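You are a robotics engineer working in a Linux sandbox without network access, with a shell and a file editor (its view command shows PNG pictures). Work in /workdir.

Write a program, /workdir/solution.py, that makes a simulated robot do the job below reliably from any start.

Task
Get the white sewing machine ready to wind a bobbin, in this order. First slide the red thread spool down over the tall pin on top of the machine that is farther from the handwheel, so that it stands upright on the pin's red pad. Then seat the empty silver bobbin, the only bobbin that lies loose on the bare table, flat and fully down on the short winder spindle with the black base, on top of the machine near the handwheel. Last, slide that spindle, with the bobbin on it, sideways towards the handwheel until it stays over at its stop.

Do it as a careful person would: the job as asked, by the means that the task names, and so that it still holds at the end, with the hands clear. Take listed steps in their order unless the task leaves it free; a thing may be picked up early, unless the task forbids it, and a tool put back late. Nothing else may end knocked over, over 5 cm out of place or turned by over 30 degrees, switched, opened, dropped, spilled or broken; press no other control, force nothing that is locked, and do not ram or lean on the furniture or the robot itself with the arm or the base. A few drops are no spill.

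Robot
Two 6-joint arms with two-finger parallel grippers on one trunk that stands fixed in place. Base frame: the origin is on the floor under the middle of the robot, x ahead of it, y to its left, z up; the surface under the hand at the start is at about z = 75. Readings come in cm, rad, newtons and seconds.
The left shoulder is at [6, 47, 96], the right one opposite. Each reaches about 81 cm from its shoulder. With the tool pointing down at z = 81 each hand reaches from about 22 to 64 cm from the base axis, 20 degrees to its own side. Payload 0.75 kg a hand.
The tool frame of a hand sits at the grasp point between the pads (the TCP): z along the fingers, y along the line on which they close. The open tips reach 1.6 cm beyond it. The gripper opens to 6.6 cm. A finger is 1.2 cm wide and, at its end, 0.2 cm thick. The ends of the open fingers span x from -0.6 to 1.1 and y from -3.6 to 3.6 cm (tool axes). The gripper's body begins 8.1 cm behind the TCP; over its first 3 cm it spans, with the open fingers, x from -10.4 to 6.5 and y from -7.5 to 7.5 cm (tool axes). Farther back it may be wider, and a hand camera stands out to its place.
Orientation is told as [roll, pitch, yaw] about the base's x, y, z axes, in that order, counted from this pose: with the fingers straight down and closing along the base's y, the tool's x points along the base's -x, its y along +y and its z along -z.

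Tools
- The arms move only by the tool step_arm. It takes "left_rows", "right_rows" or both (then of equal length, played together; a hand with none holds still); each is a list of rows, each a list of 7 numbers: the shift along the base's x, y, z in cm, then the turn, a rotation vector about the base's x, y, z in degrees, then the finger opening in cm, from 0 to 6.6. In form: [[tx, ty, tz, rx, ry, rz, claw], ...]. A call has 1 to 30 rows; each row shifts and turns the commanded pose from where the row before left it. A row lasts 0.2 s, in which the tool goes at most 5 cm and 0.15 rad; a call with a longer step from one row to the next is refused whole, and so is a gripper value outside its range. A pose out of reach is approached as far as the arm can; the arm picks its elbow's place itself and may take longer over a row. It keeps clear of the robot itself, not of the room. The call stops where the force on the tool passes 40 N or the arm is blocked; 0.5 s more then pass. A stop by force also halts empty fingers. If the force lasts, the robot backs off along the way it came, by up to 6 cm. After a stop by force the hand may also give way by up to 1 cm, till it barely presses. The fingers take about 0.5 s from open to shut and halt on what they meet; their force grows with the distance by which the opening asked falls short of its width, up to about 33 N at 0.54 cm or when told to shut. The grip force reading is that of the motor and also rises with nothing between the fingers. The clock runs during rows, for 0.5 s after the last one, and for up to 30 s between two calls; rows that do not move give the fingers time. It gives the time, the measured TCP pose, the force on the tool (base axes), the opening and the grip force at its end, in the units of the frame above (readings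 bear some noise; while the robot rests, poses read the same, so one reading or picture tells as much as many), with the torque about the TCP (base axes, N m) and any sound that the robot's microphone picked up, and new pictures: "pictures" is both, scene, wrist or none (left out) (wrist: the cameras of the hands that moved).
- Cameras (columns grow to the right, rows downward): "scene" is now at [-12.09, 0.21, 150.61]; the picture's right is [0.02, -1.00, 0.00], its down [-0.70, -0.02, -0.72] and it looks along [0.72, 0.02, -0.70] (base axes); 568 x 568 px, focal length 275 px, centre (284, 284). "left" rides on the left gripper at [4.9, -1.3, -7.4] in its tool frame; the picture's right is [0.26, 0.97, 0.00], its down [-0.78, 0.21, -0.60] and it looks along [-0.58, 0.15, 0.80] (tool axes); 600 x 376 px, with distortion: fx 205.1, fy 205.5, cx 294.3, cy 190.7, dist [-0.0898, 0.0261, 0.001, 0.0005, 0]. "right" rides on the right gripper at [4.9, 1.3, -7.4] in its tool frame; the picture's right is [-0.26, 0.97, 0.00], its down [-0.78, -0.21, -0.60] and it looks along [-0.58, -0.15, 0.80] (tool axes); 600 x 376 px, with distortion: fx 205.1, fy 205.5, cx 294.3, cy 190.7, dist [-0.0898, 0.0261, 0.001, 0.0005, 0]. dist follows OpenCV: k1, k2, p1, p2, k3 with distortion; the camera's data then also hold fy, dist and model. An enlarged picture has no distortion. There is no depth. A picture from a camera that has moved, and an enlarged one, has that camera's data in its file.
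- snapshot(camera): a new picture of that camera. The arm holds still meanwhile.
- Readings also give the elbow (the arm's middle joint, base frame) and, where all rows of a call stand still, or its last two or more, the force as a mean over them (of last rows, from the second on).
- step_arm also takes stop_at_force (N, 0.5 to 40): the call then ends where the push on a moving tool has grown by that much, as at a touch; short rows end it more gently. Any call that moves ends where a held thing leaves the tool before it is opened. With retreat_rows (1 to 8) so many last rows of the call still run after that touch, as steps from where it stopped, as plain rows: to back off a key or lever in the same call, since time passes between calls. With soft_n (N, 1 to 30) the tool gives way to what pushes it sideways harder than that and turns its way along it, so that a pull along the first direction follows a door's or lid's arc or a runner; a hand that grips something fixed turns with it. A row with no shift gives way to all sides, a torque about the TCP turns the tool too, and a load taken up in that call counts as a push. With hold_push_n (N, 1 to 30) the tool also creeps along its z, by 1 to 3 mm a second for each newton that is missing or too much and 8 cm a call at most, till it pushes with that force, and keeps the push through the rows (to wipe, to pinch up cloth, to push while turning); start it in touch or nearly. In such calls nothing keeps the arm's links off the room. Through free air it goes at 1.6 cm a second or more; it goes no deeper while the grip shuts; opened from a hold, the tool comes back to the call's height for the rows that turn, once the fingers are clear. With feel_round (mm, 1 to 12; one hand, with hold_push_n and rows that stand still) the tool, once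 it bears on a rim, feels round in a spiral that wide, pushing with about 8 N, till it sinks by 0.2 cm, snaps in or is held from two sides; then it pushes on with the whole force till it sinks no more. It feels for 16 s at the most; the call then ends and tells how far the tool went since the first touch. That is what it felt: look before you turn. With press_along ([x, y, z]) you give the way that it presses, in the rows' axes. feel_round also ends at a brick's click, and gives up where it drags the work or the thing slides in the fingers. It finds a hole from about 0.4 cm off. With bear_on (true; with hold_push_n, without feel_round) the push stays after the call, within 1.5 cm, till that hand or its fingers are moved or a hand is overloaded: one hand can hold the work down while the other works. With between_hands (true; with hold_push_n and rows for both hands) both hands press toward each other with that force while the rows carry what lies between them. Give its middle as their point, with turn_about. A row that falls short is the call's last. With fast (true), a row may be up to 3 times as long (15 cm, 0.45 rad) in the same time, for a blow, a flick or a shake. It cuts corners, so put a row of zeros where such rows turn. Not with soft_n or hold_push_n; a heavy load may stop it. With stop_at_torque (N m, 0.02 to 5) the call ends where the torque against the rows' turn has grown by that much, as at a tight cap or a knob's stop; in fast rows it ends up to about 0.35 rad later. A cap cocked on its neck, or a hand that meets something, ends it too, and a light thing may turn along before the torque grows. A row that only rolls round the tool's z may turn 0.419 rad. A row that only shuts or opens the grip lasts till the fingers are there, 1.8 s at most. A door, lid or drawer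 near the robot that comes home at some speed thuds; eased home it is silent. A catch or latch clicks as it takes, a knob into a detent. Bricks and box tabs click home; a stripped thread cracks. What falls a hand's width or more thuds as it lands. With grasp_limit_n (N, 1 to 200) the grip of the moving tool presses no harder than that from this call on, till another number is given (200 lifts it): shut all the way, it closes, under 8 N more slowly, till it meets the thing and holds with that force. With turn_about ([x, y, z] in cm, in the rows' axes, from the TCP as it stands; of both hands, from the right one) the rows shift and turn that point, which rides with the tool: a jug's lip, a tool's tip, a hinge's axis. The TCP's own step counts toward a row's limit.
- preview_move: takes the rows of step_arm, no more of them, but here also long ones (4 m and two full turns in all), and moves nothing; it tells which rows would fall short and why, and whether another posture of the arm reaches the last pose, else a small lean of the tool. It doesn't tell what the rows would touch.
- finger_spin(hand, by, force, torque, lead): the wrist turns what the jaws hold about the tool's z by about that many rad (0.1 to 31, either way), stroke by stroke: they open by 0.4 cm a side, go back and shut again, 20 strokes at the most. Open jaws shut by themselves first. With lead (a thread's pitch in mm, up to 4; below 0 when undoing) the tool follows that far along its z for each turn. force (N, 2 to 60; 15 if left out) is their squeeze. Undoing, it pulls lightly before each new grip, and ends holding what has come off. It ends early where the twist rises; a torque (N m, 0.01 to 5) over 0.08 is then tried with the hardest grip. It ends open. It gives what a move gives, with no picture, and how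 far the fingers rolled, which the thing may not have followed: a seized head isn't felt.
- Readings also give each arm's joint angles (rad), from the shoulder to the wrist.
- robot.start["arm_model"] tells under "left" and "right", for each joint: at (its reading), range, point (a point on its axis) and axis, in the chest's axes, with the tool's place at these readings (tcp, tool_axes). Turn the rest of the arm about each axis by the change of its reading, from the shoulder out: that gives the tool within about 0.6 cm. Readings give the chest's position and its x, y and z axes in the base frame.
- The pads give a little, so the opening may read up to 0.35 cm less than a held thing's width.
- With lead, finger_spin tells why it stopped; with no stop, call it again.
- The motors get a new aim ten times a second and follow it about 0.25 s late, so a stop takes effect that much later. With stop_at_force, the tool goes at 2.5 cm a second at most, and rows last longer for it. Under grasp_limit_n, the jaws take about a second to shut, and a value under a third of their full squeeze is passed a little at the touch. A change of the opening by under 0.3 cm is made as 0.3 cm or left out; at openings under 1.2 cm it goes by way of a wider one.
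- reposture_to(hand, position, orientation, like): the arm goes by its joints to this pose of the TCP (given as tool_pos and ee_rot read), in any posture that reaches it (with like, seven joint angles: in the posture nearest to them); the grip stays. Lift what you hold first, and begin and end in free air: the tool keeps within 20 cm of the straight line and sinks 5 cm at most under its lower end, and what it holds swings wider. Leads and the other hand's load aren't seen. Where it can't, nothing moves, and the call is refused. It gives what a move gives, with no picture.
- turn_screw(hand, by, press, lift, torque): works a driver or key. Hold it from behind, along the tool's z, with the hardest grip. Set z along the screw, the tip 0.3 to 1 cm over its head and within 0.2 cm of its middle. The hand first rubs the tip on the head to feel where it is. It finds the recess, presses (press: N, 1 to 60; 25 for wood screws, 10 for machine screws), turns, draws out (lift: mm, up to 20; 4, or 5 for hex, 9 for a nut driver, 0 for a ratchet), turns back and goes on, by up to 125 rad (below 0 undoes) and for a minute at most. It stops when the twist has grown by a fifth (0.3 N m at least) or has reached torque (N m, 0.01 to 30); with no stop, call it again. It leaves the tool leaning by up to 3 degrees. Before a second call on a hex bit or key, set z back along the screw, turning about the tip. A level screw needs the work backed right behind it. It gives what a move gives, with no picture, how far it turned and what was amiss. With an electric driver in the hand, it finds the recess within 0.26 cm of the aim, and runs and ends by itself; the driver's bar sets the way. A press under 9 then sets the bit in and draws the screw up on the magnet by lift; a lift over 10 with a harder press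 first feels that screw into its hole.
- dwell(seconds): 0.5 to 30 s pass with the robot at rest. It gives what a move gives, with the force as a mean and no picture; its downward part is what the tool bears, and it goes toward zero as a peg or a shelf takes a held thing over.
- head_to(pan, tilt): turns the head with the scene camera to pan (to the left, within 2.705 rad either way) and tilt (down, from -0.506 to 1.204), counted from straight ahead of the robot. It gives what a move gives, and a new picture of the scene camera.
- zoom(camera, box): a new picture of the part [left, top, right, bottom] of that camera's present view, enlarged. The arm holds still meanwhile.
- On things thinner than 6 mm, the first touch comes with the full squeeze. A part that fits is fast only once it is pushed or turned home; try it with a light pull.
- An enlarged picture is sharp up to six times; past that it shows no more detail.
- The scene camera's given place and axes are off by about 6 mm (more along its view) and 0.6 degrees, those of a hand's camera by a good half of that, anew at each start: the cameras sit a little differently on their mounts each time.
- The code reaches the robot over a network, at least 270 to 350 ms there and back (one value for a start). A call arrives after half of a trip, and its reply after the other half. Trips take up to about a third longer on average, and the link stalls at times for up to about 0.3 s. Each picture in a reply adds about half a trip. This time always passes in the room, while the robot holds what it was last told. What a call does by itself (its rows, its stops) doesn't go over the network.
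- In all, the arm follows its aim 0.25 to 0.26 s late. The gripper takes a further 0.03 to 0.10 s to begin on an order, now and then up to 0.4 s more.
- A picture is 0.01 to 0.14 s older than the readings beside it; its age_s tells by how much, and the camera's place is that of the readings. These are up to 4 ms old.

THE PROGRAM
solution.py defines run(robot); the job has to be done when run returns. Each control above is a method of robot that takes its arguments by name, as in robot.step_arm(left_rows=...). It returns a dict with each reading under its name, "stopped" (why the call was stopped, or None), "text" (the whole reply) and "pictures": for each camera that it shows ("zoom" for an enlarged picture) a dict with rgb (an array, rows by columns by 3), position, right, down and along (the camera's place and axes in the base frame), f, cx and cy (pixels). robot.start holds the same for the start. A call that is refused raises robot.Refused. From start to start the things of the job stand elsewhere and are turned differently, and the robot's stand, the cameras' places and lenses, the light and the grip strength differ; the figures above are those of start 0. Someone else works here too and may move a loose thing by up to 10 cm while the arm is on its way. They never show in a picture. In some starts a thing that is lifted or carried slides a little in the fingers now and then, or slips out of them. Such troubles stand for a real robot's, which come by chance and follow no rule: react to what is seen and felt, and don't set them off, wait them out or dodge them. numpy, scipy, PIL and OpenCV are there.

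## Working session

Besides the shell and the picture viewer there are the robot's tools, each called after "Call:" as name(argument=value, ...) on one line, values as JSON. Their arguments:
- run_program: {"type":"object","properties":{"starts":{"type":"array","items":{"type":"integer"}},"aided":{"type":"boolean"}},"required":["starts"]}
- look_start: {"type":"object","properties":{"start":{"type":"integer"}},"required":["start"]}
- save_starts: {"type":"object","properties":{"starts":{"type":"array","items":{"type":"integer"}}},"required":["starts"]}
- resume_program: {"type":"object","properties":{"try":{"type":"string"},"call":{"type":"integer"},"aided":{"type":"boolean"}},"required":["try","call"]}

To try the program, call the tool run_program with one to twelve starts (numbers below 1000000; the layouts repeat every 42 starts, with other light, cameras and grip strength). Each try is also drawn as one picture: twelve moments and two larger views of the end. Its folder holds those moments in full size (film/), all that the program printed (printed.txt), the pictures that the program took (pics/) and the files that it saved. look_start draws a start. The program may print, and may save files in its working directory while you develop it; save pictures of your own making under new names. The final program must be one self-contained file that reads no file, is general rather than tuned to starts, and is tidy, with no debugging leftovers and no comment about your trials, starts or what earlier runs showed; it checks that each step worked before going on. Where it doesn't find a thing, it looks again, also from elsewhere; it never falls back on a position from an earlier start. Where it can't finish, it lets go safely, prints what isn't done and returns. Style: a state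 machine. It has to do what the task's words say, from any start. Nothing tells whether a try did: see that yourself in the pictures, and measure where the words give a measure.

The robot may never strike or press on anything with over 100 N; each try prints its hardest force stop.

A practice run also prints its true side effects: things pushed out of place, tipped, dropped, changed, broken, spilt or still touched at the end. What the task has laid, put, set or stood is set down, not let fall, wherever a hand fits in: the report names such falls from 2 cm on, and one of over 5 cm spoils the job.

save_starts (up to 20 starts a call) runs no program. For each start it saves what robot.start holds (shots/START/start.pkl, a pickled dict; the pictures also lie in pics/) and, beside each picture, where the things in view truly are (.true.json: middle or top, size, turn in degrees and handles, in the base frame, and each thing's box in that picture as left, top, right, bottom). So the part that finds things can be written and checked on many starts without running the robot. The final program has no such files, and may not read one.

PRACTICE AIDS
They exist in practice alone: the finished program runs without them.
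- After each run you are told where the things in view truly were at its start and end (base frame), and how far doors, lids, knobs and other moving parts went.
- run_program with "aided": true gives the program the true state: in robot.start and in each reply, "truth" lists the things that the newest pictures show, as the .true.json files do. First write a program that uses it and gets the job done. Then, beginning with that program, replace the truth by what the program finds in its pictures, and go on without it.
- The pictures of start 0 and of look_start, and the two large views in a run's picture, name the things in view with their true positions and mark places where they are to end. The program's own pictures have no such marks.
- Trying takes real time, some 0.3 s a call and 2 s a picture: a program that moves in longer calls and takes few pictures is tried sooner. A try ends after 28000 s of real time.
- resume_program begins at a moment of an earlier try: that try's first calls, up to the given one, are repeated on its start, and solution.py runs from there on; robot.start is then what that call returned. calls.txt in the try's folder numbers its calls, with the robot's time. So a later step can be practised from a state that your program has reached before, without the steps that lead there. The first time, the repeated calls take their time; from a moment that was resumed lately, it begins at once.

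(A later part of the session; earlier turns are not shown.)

View /workdir/view/a.png

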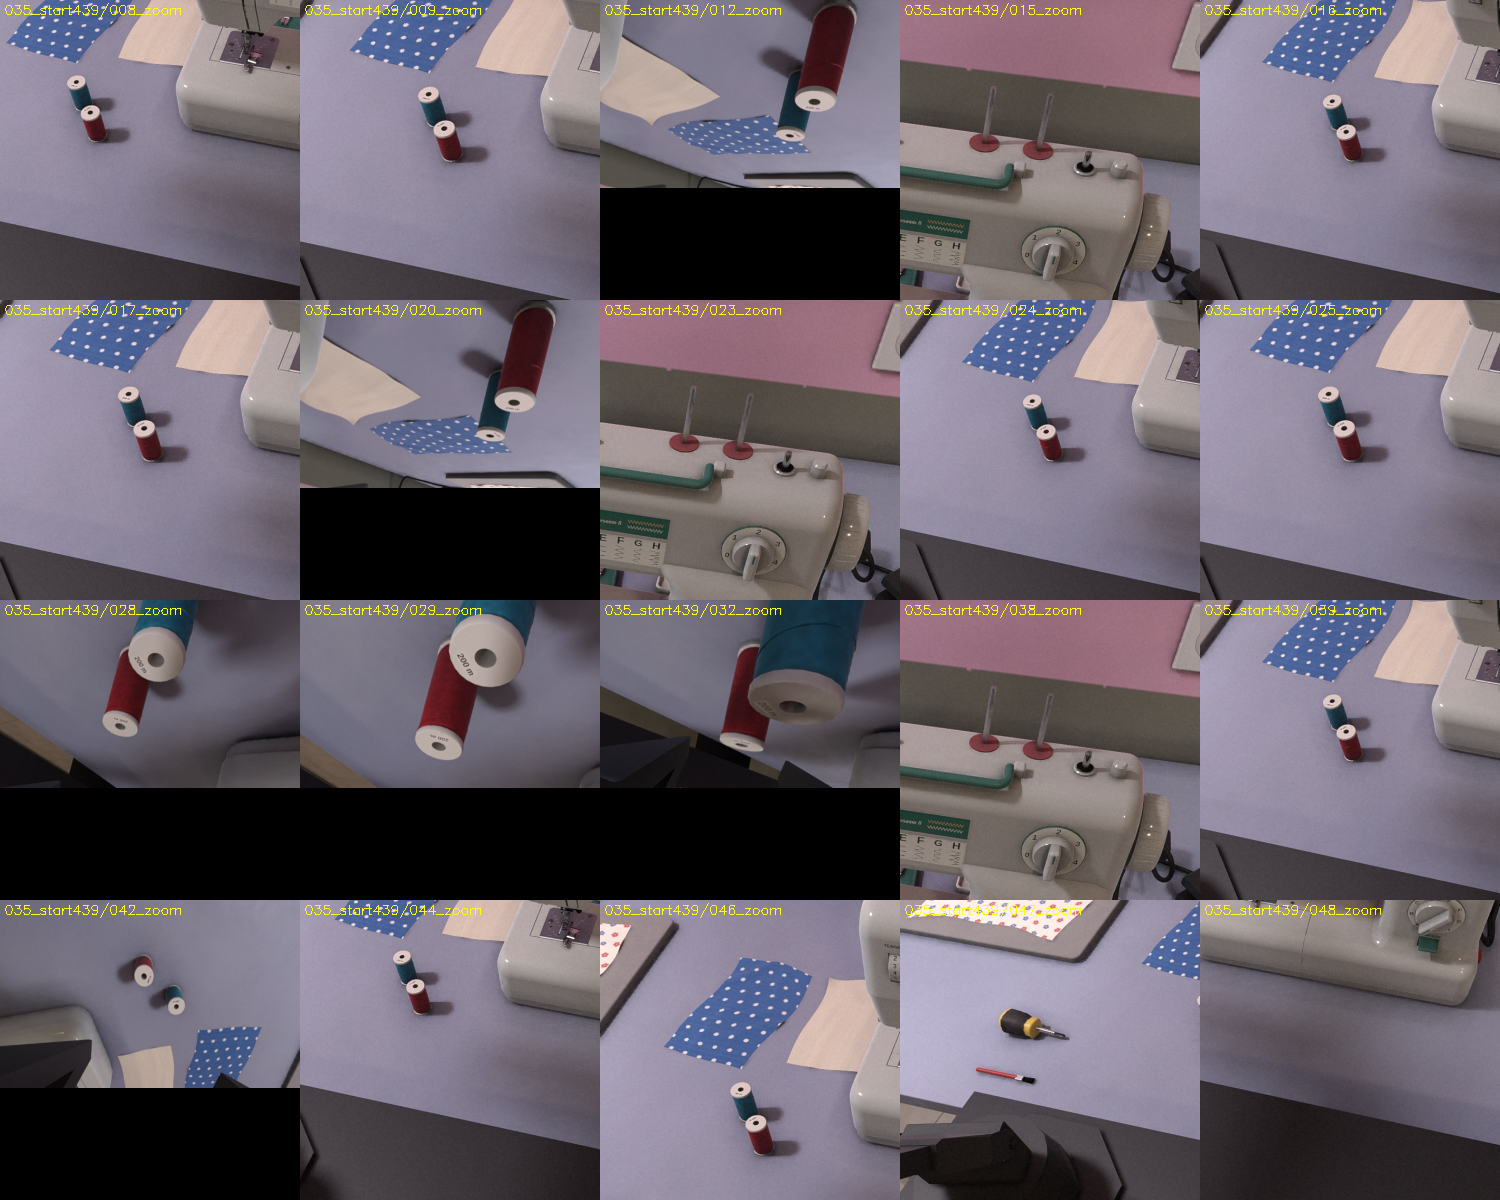

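View /workdir/runs/035_start446/film.png

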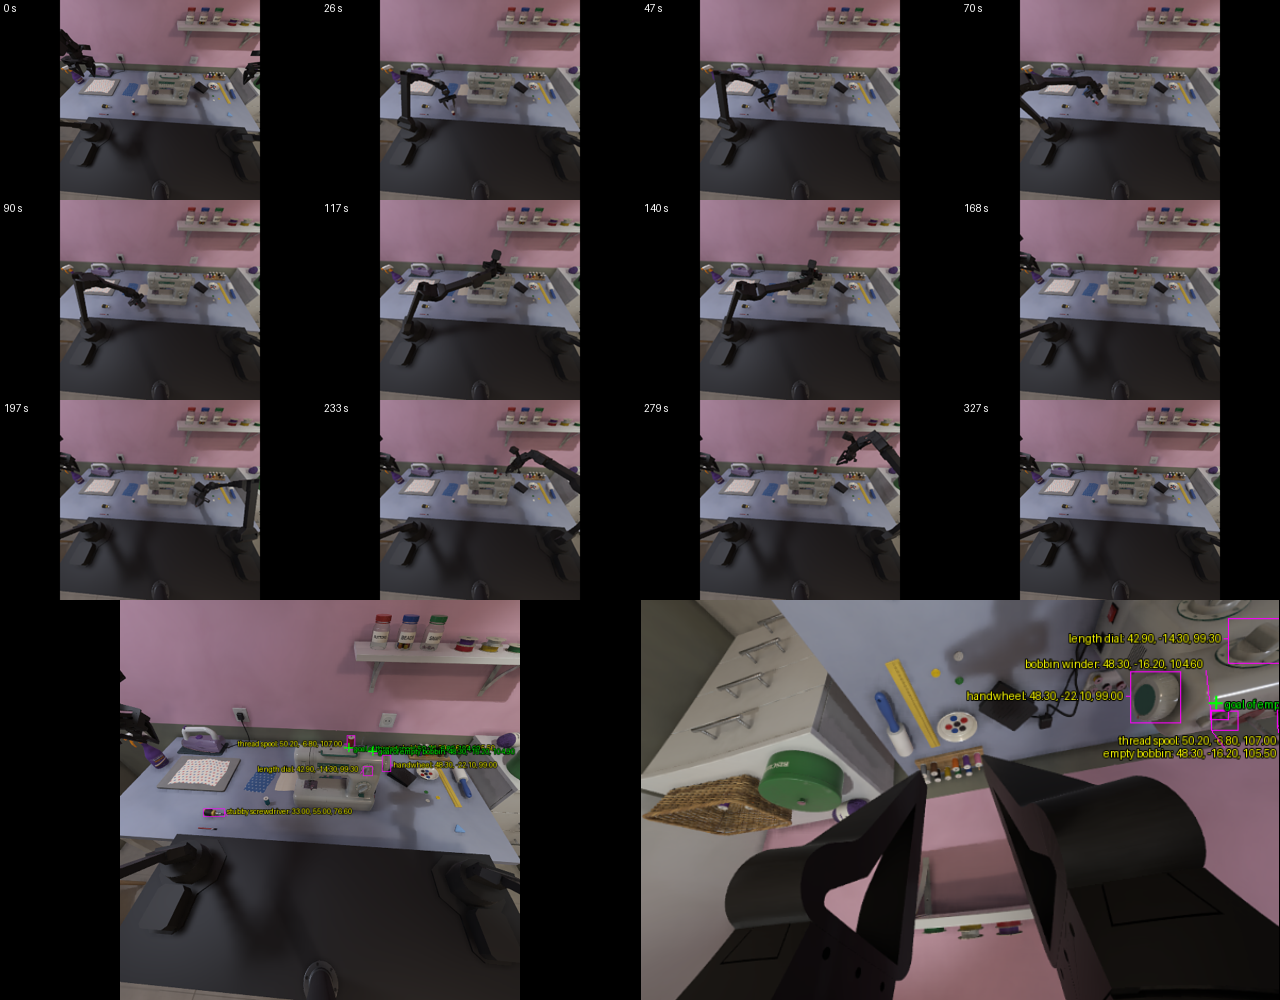

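```bash
cd /workdir && cmp solution.py exp/final_b.py && wc -l solution.py && ls -d 0*_* 2>/dev/null | tail -20; ls
```

```text
1528 solution.py
__pycache__
build.sh
dev.py
ed.py
exp
mont.py
pics
reach.py
runs
shots
solution.py
src
start0
t1.py
t10.py
t11.py
t12.py
t13.py
t14.py
t15.py
t16.py
t17.py
t18.py
t19.py
t2.py
t20.py
t21.py
t22.py
t23.py
t24.py
t25.py
t26.py
t27.py
t28.py
t29.py
t3.py
t30.py
t31.py
t4.py
t4b.py
t4s.py
t5.py
t6.py
t7.py
t8.py
t9.py
tools_list.py
view
```

```bash
cd /workdir && sed -n 1,520p solution.py
```

```text
"""Get the sewing machine ready to wind a bobbin: spool on its pin, bobbin on the winder, winder over.

Lengths are in cm, angles in rad, poses are 4 x 4 matrices in the base frame unless said otherwise.
"""
import contextlib
import itertools
from collections import namedtuple

import cv2
import numpy as np
from scipy.ndimage import gaussian_filter1d
from scipy.sparse.csgraph import dijkstra
from scipy.spatial import ConvexHull
from scipy.spatial.transform import Rotation

X, Y, Z = np.eye(3)
DEG = np.pi / 180


# ---------------------------------------------------------------- geometry

def unit(v):
    return v / np.maximum(np.linalg.norm(v, axis=-1, keepdims=True), 1e-12)


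def rot(vector):
    return Rotation.from_rotvec(vector).as_matrix()


def rotvec(axes):
    return Rotation.from_matrix(axes).as_rotvec()


def frame(place=(0, 0, 0), axes=np.eye(3)):
    pose = np.eye(4)
    pose[:3, :3], pose[:3, 3] = axes, place
    return pose


def inverse(pose):
    return frame(-pose[:3, :3].T @ pose[:3, 3], pose[:3, :3].T)


def carry(pose, points):
    return np.asarray(points, float) @ pose[:3, :3].T + pose[:3, 3]


def shifted(pose, shift):
    return frame(shift) @ pose


def turned(pose, turn, pivot):
    return frame(pivot, rot(turn)) @ frame(-np.asarray(pivot)) @ pose


def swing(a, b):
    """The shortest turn that takes direction a to direction b."""
    axis = np.cross(a, b)
    return unit(axis) * np.arctan2(np.linalg.norm(axis), a @ b)


def heading(v):
    return np.arctan2(v[1], v[0])


def level(angle):
    return np.array([np.cos(angle), np.sin(angle), 0.0])


def ball(centre, radius):
    """Points all round a place, to frame a picture with."""
    directions = unit(np.array([d for d in itertools.product((-1, 0, 1), repeat=3) if any(d)], float))
    return centre + radius * directions


class Solid:
    """A convex body, kept as its bounding planes and as points along its edges."""

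    def __init__(self, normals, offsets, points):
        self.normals, self.offsets, self.points = normals, offsets, points
        self.low, self.high = points.min(0), points.max(0)

    @classmethod
    def hull(cls, corners, spacing=1.0):
        corners = np.asarray(corners, float)
        hull = ConvexHull(corners)
        planes = np.unique(hull.equations.round(6), axis=0)
        on = abs(corners @ planes[:, :3].T + planes[:, 3]) < 1e-3
        points = [np.linspace(corners[i], corners[j], 2 + int(np.linalg.norm(corners[i] - corners[j]) / spacing))
                  for i, j in itertools.combinations(hull.vertices, 2) if (on[i] & on[j]).sum() > 1]
        return cls(planes[:, :3], planes[:, 3], np.unique(np.vstack(points).round(6), axis=0))

    @classmethod
    def box(cls, xs, ys, zs, spacing=1.5):
        return cls.hull(list(itertools.product(xs, ys, zs)), spacing)

    @classmethod
    def post(cls, x, y, z0, z1, radius, end_radius=None, sides=24):
        rim = np.array([level(a) for a in np.arange(sides) * 2 * np.pi / sides])
        return cls.hull(np.vstack([[x, y, z0] + radius * rim, [x, y, z1] + (end_radius or radius) * rim]))

    def at(self, pose):
        normals = self.normals @ pose[:3, :3].T
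        return Solid(normals, self.offsets - normals @ pose[:3, 3], carry(pose, self.points))

    def distance(self, points):
        return (points @ self.normals.T + self.offsets).max(-1)

    def clearance(self, other, enough):
        """A lower bound on the gap to another solid, good to know up to `enough`."""
        apart = np.maximum(self.low - other.high, other.low - self.high).max()
        if apart >= enough:
            return apart
        return min(self.distance(other.points).min(), other.distance(self.points).min())

    def hides(self, eye, points, slack):
        """Which of the points lie behind the solid, grown by `slack`, as seen from the eye."""
        start = self.normals @ eye + self.offsets - slack
        rate = (points - eye) @ self.normals.T
        crossing = -start / np.where(abs(rate) < 1e-9, 1e-9, rate)
        enter = np.where(rate < 0, crossing, 0).max(1)
        leave = np.where(rate >= 0, crossing, 1).min(1)
        return np.maximum(enter, 0) < np.minimum(leave, 1)


def placed(solids, pose):
    return [solid.at(pose) for solid in solids]


def clearance(movers, obstacles, enough=5.0):
    return min([enough] + [a.clearance(b, enough) for a in movers for b in obstacles])


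# ---------------------------------------------------------------- fitting shapes to pictures
#
# A shape is a list of edges. An edge's cue tells how its inner side differs from its outer one:
# 'red' or 'pale' (more or less red), 'dark' or 'bright', or 'any'.

Outline = namedtuple('Outline', 'points tangents inward cues tags')
Fit = namedtuple('Fit', 'pose quality support')
POLARITY = {'red': (1, 0), 'pale': (-1, 0), 'dark': (0, -1), 'bright': (0, 1), 'any': (0, 0)}


class Ring:
    """A level circle or, with a thickness below it, the silhouette of a disc from above."""

    def __init__(self, x, y, z, radius, cue, count=32, tag='', thickness=0.0):
        self.cue, self.tag, self.thickness = cue, tag, thickness
        self.out = np.array([level(a) for a in (np.arange(count) + 0.5) * 2 * np.pi / count])
        self.points = [x, y, z] + radius * self.out

    def trace(self, eye):
        near = ((eye - self.points) * self.out).sum(1, keepdims=True) > 0
        return self.points - near * self.thickness * Z, np.cross(Z, self.out), -self.out


class Flanks:
    """The two sides of an upright cylinder."""

    def __init__(self, x, y, z0, z1, radius, cue, count=10, tag=''):
        self.cue, self.tag, self.radius = cue, tag, radius
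        self.axis = np.linspace([x, y, z0], [x, y, z1], 2 * count + 1)[1::2]

    def trace(self, eye):
        to_eye = eye - self.axis[0]
        half = np.arccos(min(1.0, self.radius / np.hypot(*to_eye[:2])))
        out = np.repeat([level(heading(to_eye) + half), level(heading(to_eye) - half)], len(self.axis), axis=0)
        return np.tile(self.axis, (2, 1)) + self.radius * out, np.tile(Z, (len(out), 1)), -out


class Shape:
    """Edges, the solids that may hide them, and how many of their points must show for a full score."""

    def __init__(self, edges, solids, enough=80):
        self.edges, self.solids, self.enough = edges, solids, enough

    def outline(self, pose, eye):
        """The edge points that the shape itself doesn't hide."""
        eye = carry(inverse(pose), eye)
        traces = [edge.trace(eye) for edge in self.edges]
        points, tangents, inward = (np.vstack(part) for part in zip(*traces))
        counts = [len(trace[0]) for trace in traces]
        cues = np.repeat([POLARITY[edge.cue] for edge in self.edges], counts, axis=0)
        tags = np.repeat([edge.tag for edge in self.edges], counts)
        seen = np.ones(len(points), bool)
        for solid in self.solids:
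            seen &= ~solid.hides(eye, points, -0.004)
        axes = pose[:3, :3].T
        return Outline(carry(pose, points[seen]), tangents[seen] @ axes, inward[seen] @ axes, cues[seen], tags[seen])


def camera_pose(picture):
    u, _, vt = np.linalg.svd(np.column_stack([picture['right'], picture['down'], picture['along']]))
    return frame(picture['position'], u @ vt)


def tones(rgb):
    """Redness and brightness, both as logarithms so that they hardly depend on the light."""
    rgb = rgb + 8
    return np.stack([np.log(2 * rgb[..., 0] / (rgb[..., 1] + rgb[..., 2])), np.log(rgb.mean(-1))], -1)


class View:
    """An enlarged picture, its camera's pose, and the solids that stand in the way."""

    def __init__(self, picture, pose, blockers=()):
        self.rgb = picture['rgb'].astype(np.float32)
        self.pose, self.eye, self.blockers = pose, pose[:3, 3], list(blockers)
        self.focal = picture['f']
        self.centre = np.array([picture['cx'], picture['cy']]) - 0.5
        self.size = np.array(self.rgb.shape[1::-1])
        grain = np.median(abs(self.rgb - cv2.blur(self.rgb, (3, 3))))
        self.faint = 0.6 + 0.5 * grain
        self.fields = {}

    def project(self, points):
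        local = carry(inverse(self.pose), points)
        return self.focal * local[..., :2] / np.maximum(local[..., 2:], 1e-3) + self.centre

    def ray(self, pixel):
        return unit(self.pose[:3, :3] @ np.append(pixel - self.centre, self.focal))

    def shows(self, points, margin=4):
        pixels = self.project(points)
        seen = ((pixels >= margin) & (pixels < self.size - margin)).all(1)
        for solid in self.blockers:
            seen &= ~solid.hides(self.eye, points, 0.04)
        return seen

    def sample(self, pixels):
        where = pixels.astype(np.float32).reshape(len(pixels), -1, 2)
        colours = cv2.remap(self.rgb, where, None, cv2.INTER_LINEAR, borderMode=cv2.BORDER_REPLICATE)
        return colours.reshape(pixels.shape[:-1] + (3,))

    def trace(self, shape, pose, clip=True):
        """The shape's outline, with its pixels and their inward normals."""
        line = shape.outline(pose, self.eye)
        if clip:
            seen = self.shows(line.points)
            line = Outline(*(part[seen] for part in line))
        pixels = self.project(line.points)
        normals = unit(self.project(line.points + 0.01 * line.tangents) - pixels)[:, ::-1] * [1, -1]
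        side = ((self.project(line.points + 0.01 * line.inward) - pixels) * normals).sum(1)
        return line, pixels, normals * np.where(side < 0, -1, 1)[:, None]

    def nearest_edges(self, pixels, normals, cues, reach):
        """How far along its normal each pixel lies from a fitting edge, and how clear that edge is."""
        steps = np.arange(-reach - 4, reach + 5)
        along = normals[:, ::-1] * [1, -1]
        grid = (pixels[:, None, None] + steps[:, None, None] * normals[:, None, None]
                + np.arange(-2, 3)[:, None] * along[:, None, None])
        profile = self.sample(grid).mean(2)
        slope = np.linalg.norm(gaussian_filter1d(profile, 1.0, axis=1, order=1), axis=2)
        before, peak, after = slope[:, 3:-5], slope[:, 4:-4], slope[:, 5:-3]
        tone = tones(profile)
        contrast = ((tone[:, 6:-2] - tone[:, 2:-6]) * cues[:, None]).sum(2)
        fitting = np.where(cues.any(1)[:, None], np.clip(contrast / 0.12, 0, 1), 1)
        clear = ((peak >= before) & (peak > after)) * fitting * peak ** 2 / (peak ** 2 + self.faint ** 2)
        offset = steps[4:-4] + np.clip(0.5 * (before - after) / np.minimum(before - 2 * peak + after, -1e-6), -0.5, 0.5)
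        best = (clear * peak ** 0.3 * np.exp(-(offset / reach) ** 2)).argmax(1)
        rows = np.arange(len(pixels))
        return offset[rows, best], clear[rows, best]

    def edge_fields(self, shrink):
        """Directions of the edges in redness, in brightness and (as doubled angles) in any colour."""
        if shrink not in self.fields:
            small = cv2.resize(cv2.GaussianBlur(self.rgb, (0, 0), 0.45 * shrink), None, fx=1 / shrink, fy=1 / shrink,
                               interpolation=cv2.INTER_AREA)
            gy, gx = np.gradient(tones(small), axis=(0, 1))
            scale = np.sqrt(gx ** 2 + gy ** 2 + 0.05 ** 2)
            cy, cx = np.gradient(small, axis=(0, 1))
            total = (cx ** 2 + cy ** 2).sum(2) + (2 * self.faint) ** 2
            layers = [*np.moveaxis(gx / scale, 2, 0), *np.moveaxis(gy / scale, 2, 0),
                      (cx ** 2 - cy ** 2).sum(2) / total, 2 * (cx * cy).sum(2) / total]
            self.fields[shrink] = [cv2.GaussianBlur(layer.astype(np.float32), (0, 0), 0.8) for layer in layers]
        return self.fields[shrink]

    def slide(self, shape, pose, reach, shrink):
        """Slide the shape's outline over the picture: the best match and its shift in pixels."""
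        line, pixels, normals = self.trace(shape, pose, clip=False)
        fields = self.edge_fields(shrink)
        span = int(reach / shrink) + 1
        match = np.zeros((2 * span + 1, 2 * span + 1), np.float32)
        height, width = fields[0].shape
        nx, ny = normals.T
        weights = np.column_stack([line.cues * nx[:, None], line.cues * ny[:, None],
                                   np.column_stack([nx * nx - ny * ny, 2 * nx * ny]) * ~line.cues.any(1)[:, None]])
        corners = np.rint(((pixels + 0.5) / shrink - 0.5).clip(-1e4, 1e4)).astype(int) - span
        for (u, v), weight in zip(corners, weights.astype(np.float32)):
            u0, u1, v0, v1 = max(u, 0), min(u + len(match), width), max(v, 0), min(v + len(match), height)
            if u0 < u1 and v0 < v1:
                for k in np.flatnonzero(weight):
                    match[v0 - v:v1 - v, u0 - u:u1 - u] += weight[k] * fields[k][v0:v1, u0:u1]
        v, u = np.unravel_index(match.argmax(), match.shape)
        return match[v, u] / max(len(pixels), 1), (np.array([u, v]) - span) * shrink

    def refine(self, shape, guess, slack, reach=8):
        """Pull the shape onto the picture's edges, as far from the guess as the slack allows."""
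        pose, pivot = guess, guess[:3, 3] if slack.pivot is None else slack.pivot
        for reach in [r for r in (32, 20, 13, 8, 5, 3, 2, 2) if r <= reach]:
            line, pixels, normals = self.trace(shape, pose)
            if len(pixels) < 16:
                return Fit(pose, 0.0, {})
            offset, clear = self.nearest_edges(pixels, normals, line.cues, reach)
            moves = [np.cross(axis, line.points - pivot) for axis in np.eye(3)] + list(np.eye(3))
            rates = np.column_stack([((self.project(line.points + 1e-4 * move) - pixels) * normals).sum(1) / 1e-4
                                     for move in moves])
            change, step = pose @ inverse(guess), np.zeros(6)
            strayed = np.append(rotvec(change[:3, :3]), carry(change, pivot) - pivot)
            for _ in range(4):
                weight = clear / (1 + ((offset - rates @ step) / (0.3 * reach)) ** 2) ** 2 / 4
                step = np.linalg.solve(rates.T @ (rates * weight[:, None]) + slack.stiffness,
                                       rates.T @ (weight * offset) - slack.stiffness @ strayed)
            pose = shifted(turned(pose, step[:3], pivot), step[3:])
        found = clear * np.exp(-((offset - rates @ step) / 1.2) ** 2)
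        support = {tag: found[line.tags == tag].mean() for tag in set(line.tags)}
        return Fit(pose, found.sum() / max(len(found), shape.enough), support)

    def matches(self, shape, guesses, slack, reach, plane=None, tries=3, pulls=(8,), shrink=2):
        """Search round each guess, `reach` pixels wide, and refine the likeliest; the best fit comes first.

        A guess is moved within the plane of that normal, or else swung about the eye.
        """
        fits = []
        for _, shift, guess in sorted(((*self.slide(shape, guess, reach, shrink), guess) for guess in guesses),
                                      key=lambda match: -match[0])[:tries]:
            middle = shape.outline(guess, self.eye).points.mean(0) - self.eye
            sight = self.ray(self.project(self.eye + middle) + shift)
            if plane is None:
                guess = turned(guess, swing(unit(middle), sight), self.eye)
            else:
                guess = shifted(guess, sight * (middle @ plane) / (sight @ plane) - middle)
            fits += [self.refine(shape, guess, slack, pull) for pull in pulls]
        return sorted(fits, key=lambda fit: -fit.quality)

    def variants(self, shape, pose, depths, rolls=(0,), nods=(0,)):
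        """The pose made nearer or farther by these shares, rolled about the line of sight, and tipped towards it."""
        middle = shape.outline(pose, self.eye).points.mean(0)
        sight = middle - self.eye
        return [turned(shifted(pose, depth * sight), roll * unit(sight) + nod * unit(np.cross(pose[:3, 2], sight)), middle)
                for depth, roll, nod in itertools.product(depths, rolls, nods)]

    def span(self, length, point):
        """How many pixels a length covers at that place."""
        return self.focal * length / np.linalg.norm(point - self.eye)


class Slack:
    """How far a pose may be turned about a pivot (else its origin), and shifted, along the given axes."""

    def __init__(self, turn, shift, pivot=None, axes=np.eye(3)):
        self.pivot, self.stiffness = pivot, np.zeros((6, 6))
        for k, spread in ((0, turn), (3, shift)):
            self.stiffness[k:k + 3, k:k + 3] = axes @ np.diag(1 / (np.ones(3) * spread) ** 2) @ axes.T


# ---------------------------------------------------------------- the things

TABLE = 75.0

# Spool and bobbin: the origin is in the middle, z runs along the hole.
SPOOL_HALF, SPOOL_RADIUS = 2.4, 1.2
BOBBIN_HALF, BOBBIN_RADIUS = 0.575, 1.025


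def spool_shape(thread):
    belly, shoulder, flange, neck = 1.16, 1.9, 2.165, 1.025
    edges = [Flanks(0, 0, -shoulder, shoulder, belly, thread, 20, 'thread')]
    solids = [Solid.post(0, 0, -shoulder, shoulder, belly)]
    for end in (-1, 1):
        edges += [Ring(0, 0, end * SPOOL_HALF, SPOOL_RADIUS, 'any', 40, 'face'),
                  Ring(0, 0, end * flange, SPOOL_RADIUS, 'any', 32, 'rim'),
                  Ring(0, 0, end * flange, neck, thread, 32, 'neck'),
                  Ring(0, 0, end * SPOOL_HALF, 0.35, 'dark', 12, 'hole')]
        solids += [Solid.post(0, 0, end * flange, end * SPOOL_HALF, SPOOL_RADIUS),
                   Solid.post(0, 0, end * shoulder, end * flange, belly, neck)]
    return Shape(edges, solids)


def bobbin_shape():
    flange, hub = 0.495, 0.4
    edges, solids = [Flanks(0, 0, -flange, flange, hub, 'any', 8, 'hub')], [Solid.post(0, 0, -flange, flange, hub)]
    for end in (-1, 1):
        edges += [Ring(0, 0, end * BOBBIN_HALF, BOBBIN_RADIUS, 'any', 40, 'face'),
                  Ring(0, 0, end * flange, BOBBIN_RADIUS, 'any', 32, 'rim'),
                  Ring(0, 0, end * BOBBIN_HALF, 0.3, 'dark', 20, 'hole')]
        solids.append(Solid.post(0, 0, end * flange, end * BOBBIN_HALF, BOBBIN_RADIUS))
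    return Shape(edges, solids)


# The machine: the origin is on the pad of the pin far from the handwheel, x to the back, -y to the handwheel.
PAD_HEIGHT, PIN_LENGTH = 104.6, 5.2
PINS = (0.0, -4.6)
SEAT = np.array([-1.8, -8.6, 0.3])
SPINDLE_LENGTH, WINDER_TRAVEL = 1.41, 0.8
STOP = (-1.8, -11.3)


def pin_shape(y):
    return Shape([Ring(0, y, 0, 1.3, 'red', 40, 'pad', 0.075), Flanks(0, y, 0.3, 3.7, 0.24, 'any', 8, 'pin'),
                  Flanks(0, y, 3.7, PIN_LENGTH, 0.24, 'any', 7, 'pin'), Ring(0, y, PIN_LENGTH, 0.24, 'any', 8, 'tip')],
                 [Solid.post(0, y, 0, PIN_LENGTH, 0.24)])


def winder_shape():
    (x, y, seat), point = SEAT, SEAT[2] + SPINDLE_LENGTH
    return Shape([Ring(x, y, seat - 0.01, 0.69, 'dark', 40, 'base', 0.08), Ring(x, y, point, 0.2, 'any', 12, 'point'),
                  Flanks(x, y, 0.6, 1.45, 0.28, 'any', 8, 'spindle')],
                 [Solid.post(x, y, seat, 1.49, 0.28), Solid.post(x, y, 1.49, point, 0.28, 0.2)])


def joined(*shapes):
    return Shape([edge for shape in shapes for edge in shape.edges], [s for shape in shapes for s in shape.solids])


SPOOL, ANY_SPOOL, BOBBIN = spool_shape('red'), spool_shape('any'), bobbin_shape()
STOP_POST = Shape([Flanks(*STOP, 0.1, 0.85, 0.6, 'any', 6, 'stop'), Ring(*STOP, 1.13, 0.45, 'any', 20, 'stop')],
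                  [Solid.post(*STOP, -0.1, 0.98, 0.6), Solid.post(*STOP, 0.98, 1.13, 0.6, 0.45)])
TOP = joined(pin_shape(PINS[0]), pin_shape(PINS[1]), STOP_POST, winder_shape())
TOP_FROM_NEAR = Shape(TOP.edges, TOP.solids, enough=30)
TOP_MIDDLE = np.array([-0.9, -5.4, 2.0])

MACHINE_BODY = [Solid.box((-10.2, 4.0), (-14.6, 24.2), (-29.6, -21.4)),
                Solid.box((-7.6, 3.6), (-14.6, 21.5), (-21.4, -0.8)),
                Solid.box((-10.5, -7), (-12, -3), (-24, -2.8)),
                Solid.box((-5.6, 2), (-17.5, -14), (-9.4, -1.8))]
MACHINE_TOP = Solid.box((-7.3, 3.3), (-14.3, 21.2), (-3, -0.05))
MACHINE_FITTINGS = [Solid.box((-6.7, -3), (-3.4, 12), (-0.1, 0.95)), Solid.post(-1.6, 7.8, -0.1, 0.9, 0.7, sides=8),
                    Solid.box((-4.2, -2.8), (-4.3, -2.9), (-0.1, 1.1)), Solid.box((-4.2, -2.8), (11.5, 12.9), (-0.1, 1.1)),
                    Solid.post(*STOP, -0.1, 1.15, 0.62, sides=12)]
PIN_SOLIDS = [Solid.post(0, y, 0, PIN_LENGTH, 0.25, sides=8) for y in PINS]
SPINDLE_SOLID = Solid.post(*SEAT[:2], 0, SEAT[2] + SPINDLE_LENGTH, 0.3, sides=8)
BEHIND_MACHINE = Solid.box((16, 60), (-120, 120), (-30, 70), 500)
TABLE_TOP = Solid.box((-200, 200), (-200, 200), (TABLE - 50, TABLE), 500)


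class Item(namedtuple('Item', 'name shape half radius opening pitch grips seat post post_length lookout first_look')):
    """A thing that goes on a post.

    It is best held at `pitch`. A grip tells where the fingers' lowest corner lies: so far beyond the thing's axis,
    so high above its foot. From `lookout` over the post's tip the hand's camera has a free view.
    """
    __hash__, __eq__ = object.__hash__, object.__eq__

    def body(self, pose):
        return Solid.post(0, 0, -self.half, self.half, self.radius + 0.045, sides=10).at(pose)

    def on_post(self, machine, offset=(0, 0, 0)):
        return machine @ frame(self.seat + self.half * Z + offset)

    def offset(self, machine, pose):
        """Where its foot is from the seat, in the machine's axes."""
        return carry(inverse(machine), pose[:3, 3] - self.half * pose[:3, 2] * np.sign(pose[2, 2])) - self.seat

    def rest_height(self, pose):
        return self.half if abs(pose[2, 2]) > 0.7 else self.radius

    def surroundings(self, pose, margin):
        return np.vstack([ball(carry(pose, end * self.half * Z), self.radius + margin) for end in (-1, 1)])


RED_SPOOL = Item('red spool', SPOOL, SPOOL_HALF, SPOOL_RADIUS, opening=4.6, pitch=36 * DEG,
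                 grips=((0.8, 2.3), (0.8, 2.8), (0.8, 3.5), (0.35, 2.8)), seat=np.zeros(3), post=PIN_SOLIDS[0],
                 post_length=PIN_LENGTH, lookout=2.8, first_look=(-14, 27))
EMPTY_BOBBIN = Item('bobbin', BOBBIN, BOBBIN_HALF, BOBBIN_RADIUS, opening=3.8, pitch=52 * DEG,
                    grips=((0.25, 0.2), (0.05, 0.4), (0.0, 0.65)), seat=SEAT, post=SPINDLE_SOLID,
                    post_length=SPINDLE_LENGTH, lookout=5.0, first_look=(-14, -22))


# ---------------------------------------------------------------- the robot

class Setback(Exception):
    """A step didn't work out; the job looks again and goes on from what it finds."""


class Unclear(Setback):
    """A picture doesn't show well enough what it should."""


HAND_DOWN = np.diag([-1.0, 1.0, -1.0])
WRIST_TO_TOOL = np.array([[0.0, 0, 1], [0, 1, 0], [-1, 0, 0]])
UPPER_ARM, ELBOW_OFFSET, FOREARM, HAND_LENGTH = 30.0, 6.0, 30.0, 20.0
# The wrist is kept bent to one side, since rows can't lead it through its straight position.
JOINT_LOW = np.array([-3.05, -1.815, 0.035, -3.05, 0.2, -3.05])
JOINT_HIGH = np.array([3.05, 1.222, 3.107, 3.05, 2.199, 3.05])
# Base, shoulder and elbow: the torque (N cm) at which they start to move, and their lag for each N cm.
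JOINT_FRICTION = np.array([40.0, 280.0, 150.0])
JOINT_GIVE = np.array([4.7e-5, 6.5e-5, 3.5e-5])
WIDE_OPEN = 6.6

# Cross-sections of a finger: z, its span in x, and its span in y beyond half the opening.
FINGER = ((1.6, (-0.095, 0.9), (0.0, 0.175)), (-2.0, (-1.356, 1.603), (0.347, 1.791)),
          (-4.0, (-2.7, 2.9), (0.5, 2.7)), (-7.2, (-2.7, 2.9), (0.5, 2.7)))
FINGER_CORNERS = {side: np.array([[x, side * y, z] for z, xs, ys in FINGER for x in xs for y in ys]) for side in (1, -1)}
FINGER_SOLIDS = [(side, Solid.hull(corners[part], 0.5))
                 for side, corners in FINGER_CORNERS.items() for part in (slice(0, 8), slice(4, 16))]
PALM = [Solid.box((-2.5, 3.1), (-7.9, 7.9), (-10.4, -6.8)), Solid.box((-11.4, 0), (-2.6, 2.6), (-14.4, -9.6)),
        Solid.box((-4, 3.8), (-4.2, 4.2), (-23, -10))]
LENS_CASE = Solid.box((-1.1, 1.1), (-1.1, 1.1), (-1.1, 1.1), 1.0)
FOREARM_SOLID = Solid.box((-3, FOREARM), (-4, 4), (-3.5, 3.5), 3.0)
TRUNK = [Solid.box((-40, 18.3), (-62, 62), (79.5, 83.5), 3.0),
         *(Solid.post(6, y, 83.5, 100, 9, sides=8) for y in (47, -47))]


def tool_axes(pitch, azimuth):
    """The fingers point `pitch` below the horizon, towards `azimuth`, and close horizontally."""
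    return rot(azimuth * Z) @ rot((pitch - np.pi / 2) * Y) @ HAND_DOWN


def fingers(gap):
    return [solid.at(frame(side * gap / 2 * Y)) for side, solid in FINGER_SOLIDS]


class Fingertip:
    """The silhouette of a finger's end, an edge like Ring and Flanks."""
    cue, tag = 'dark', 'finger'

    def __init__(self, side, gap):
        self.corners = FINGER_CORNERS[side][:8] + side * gap / 2 * Y
```

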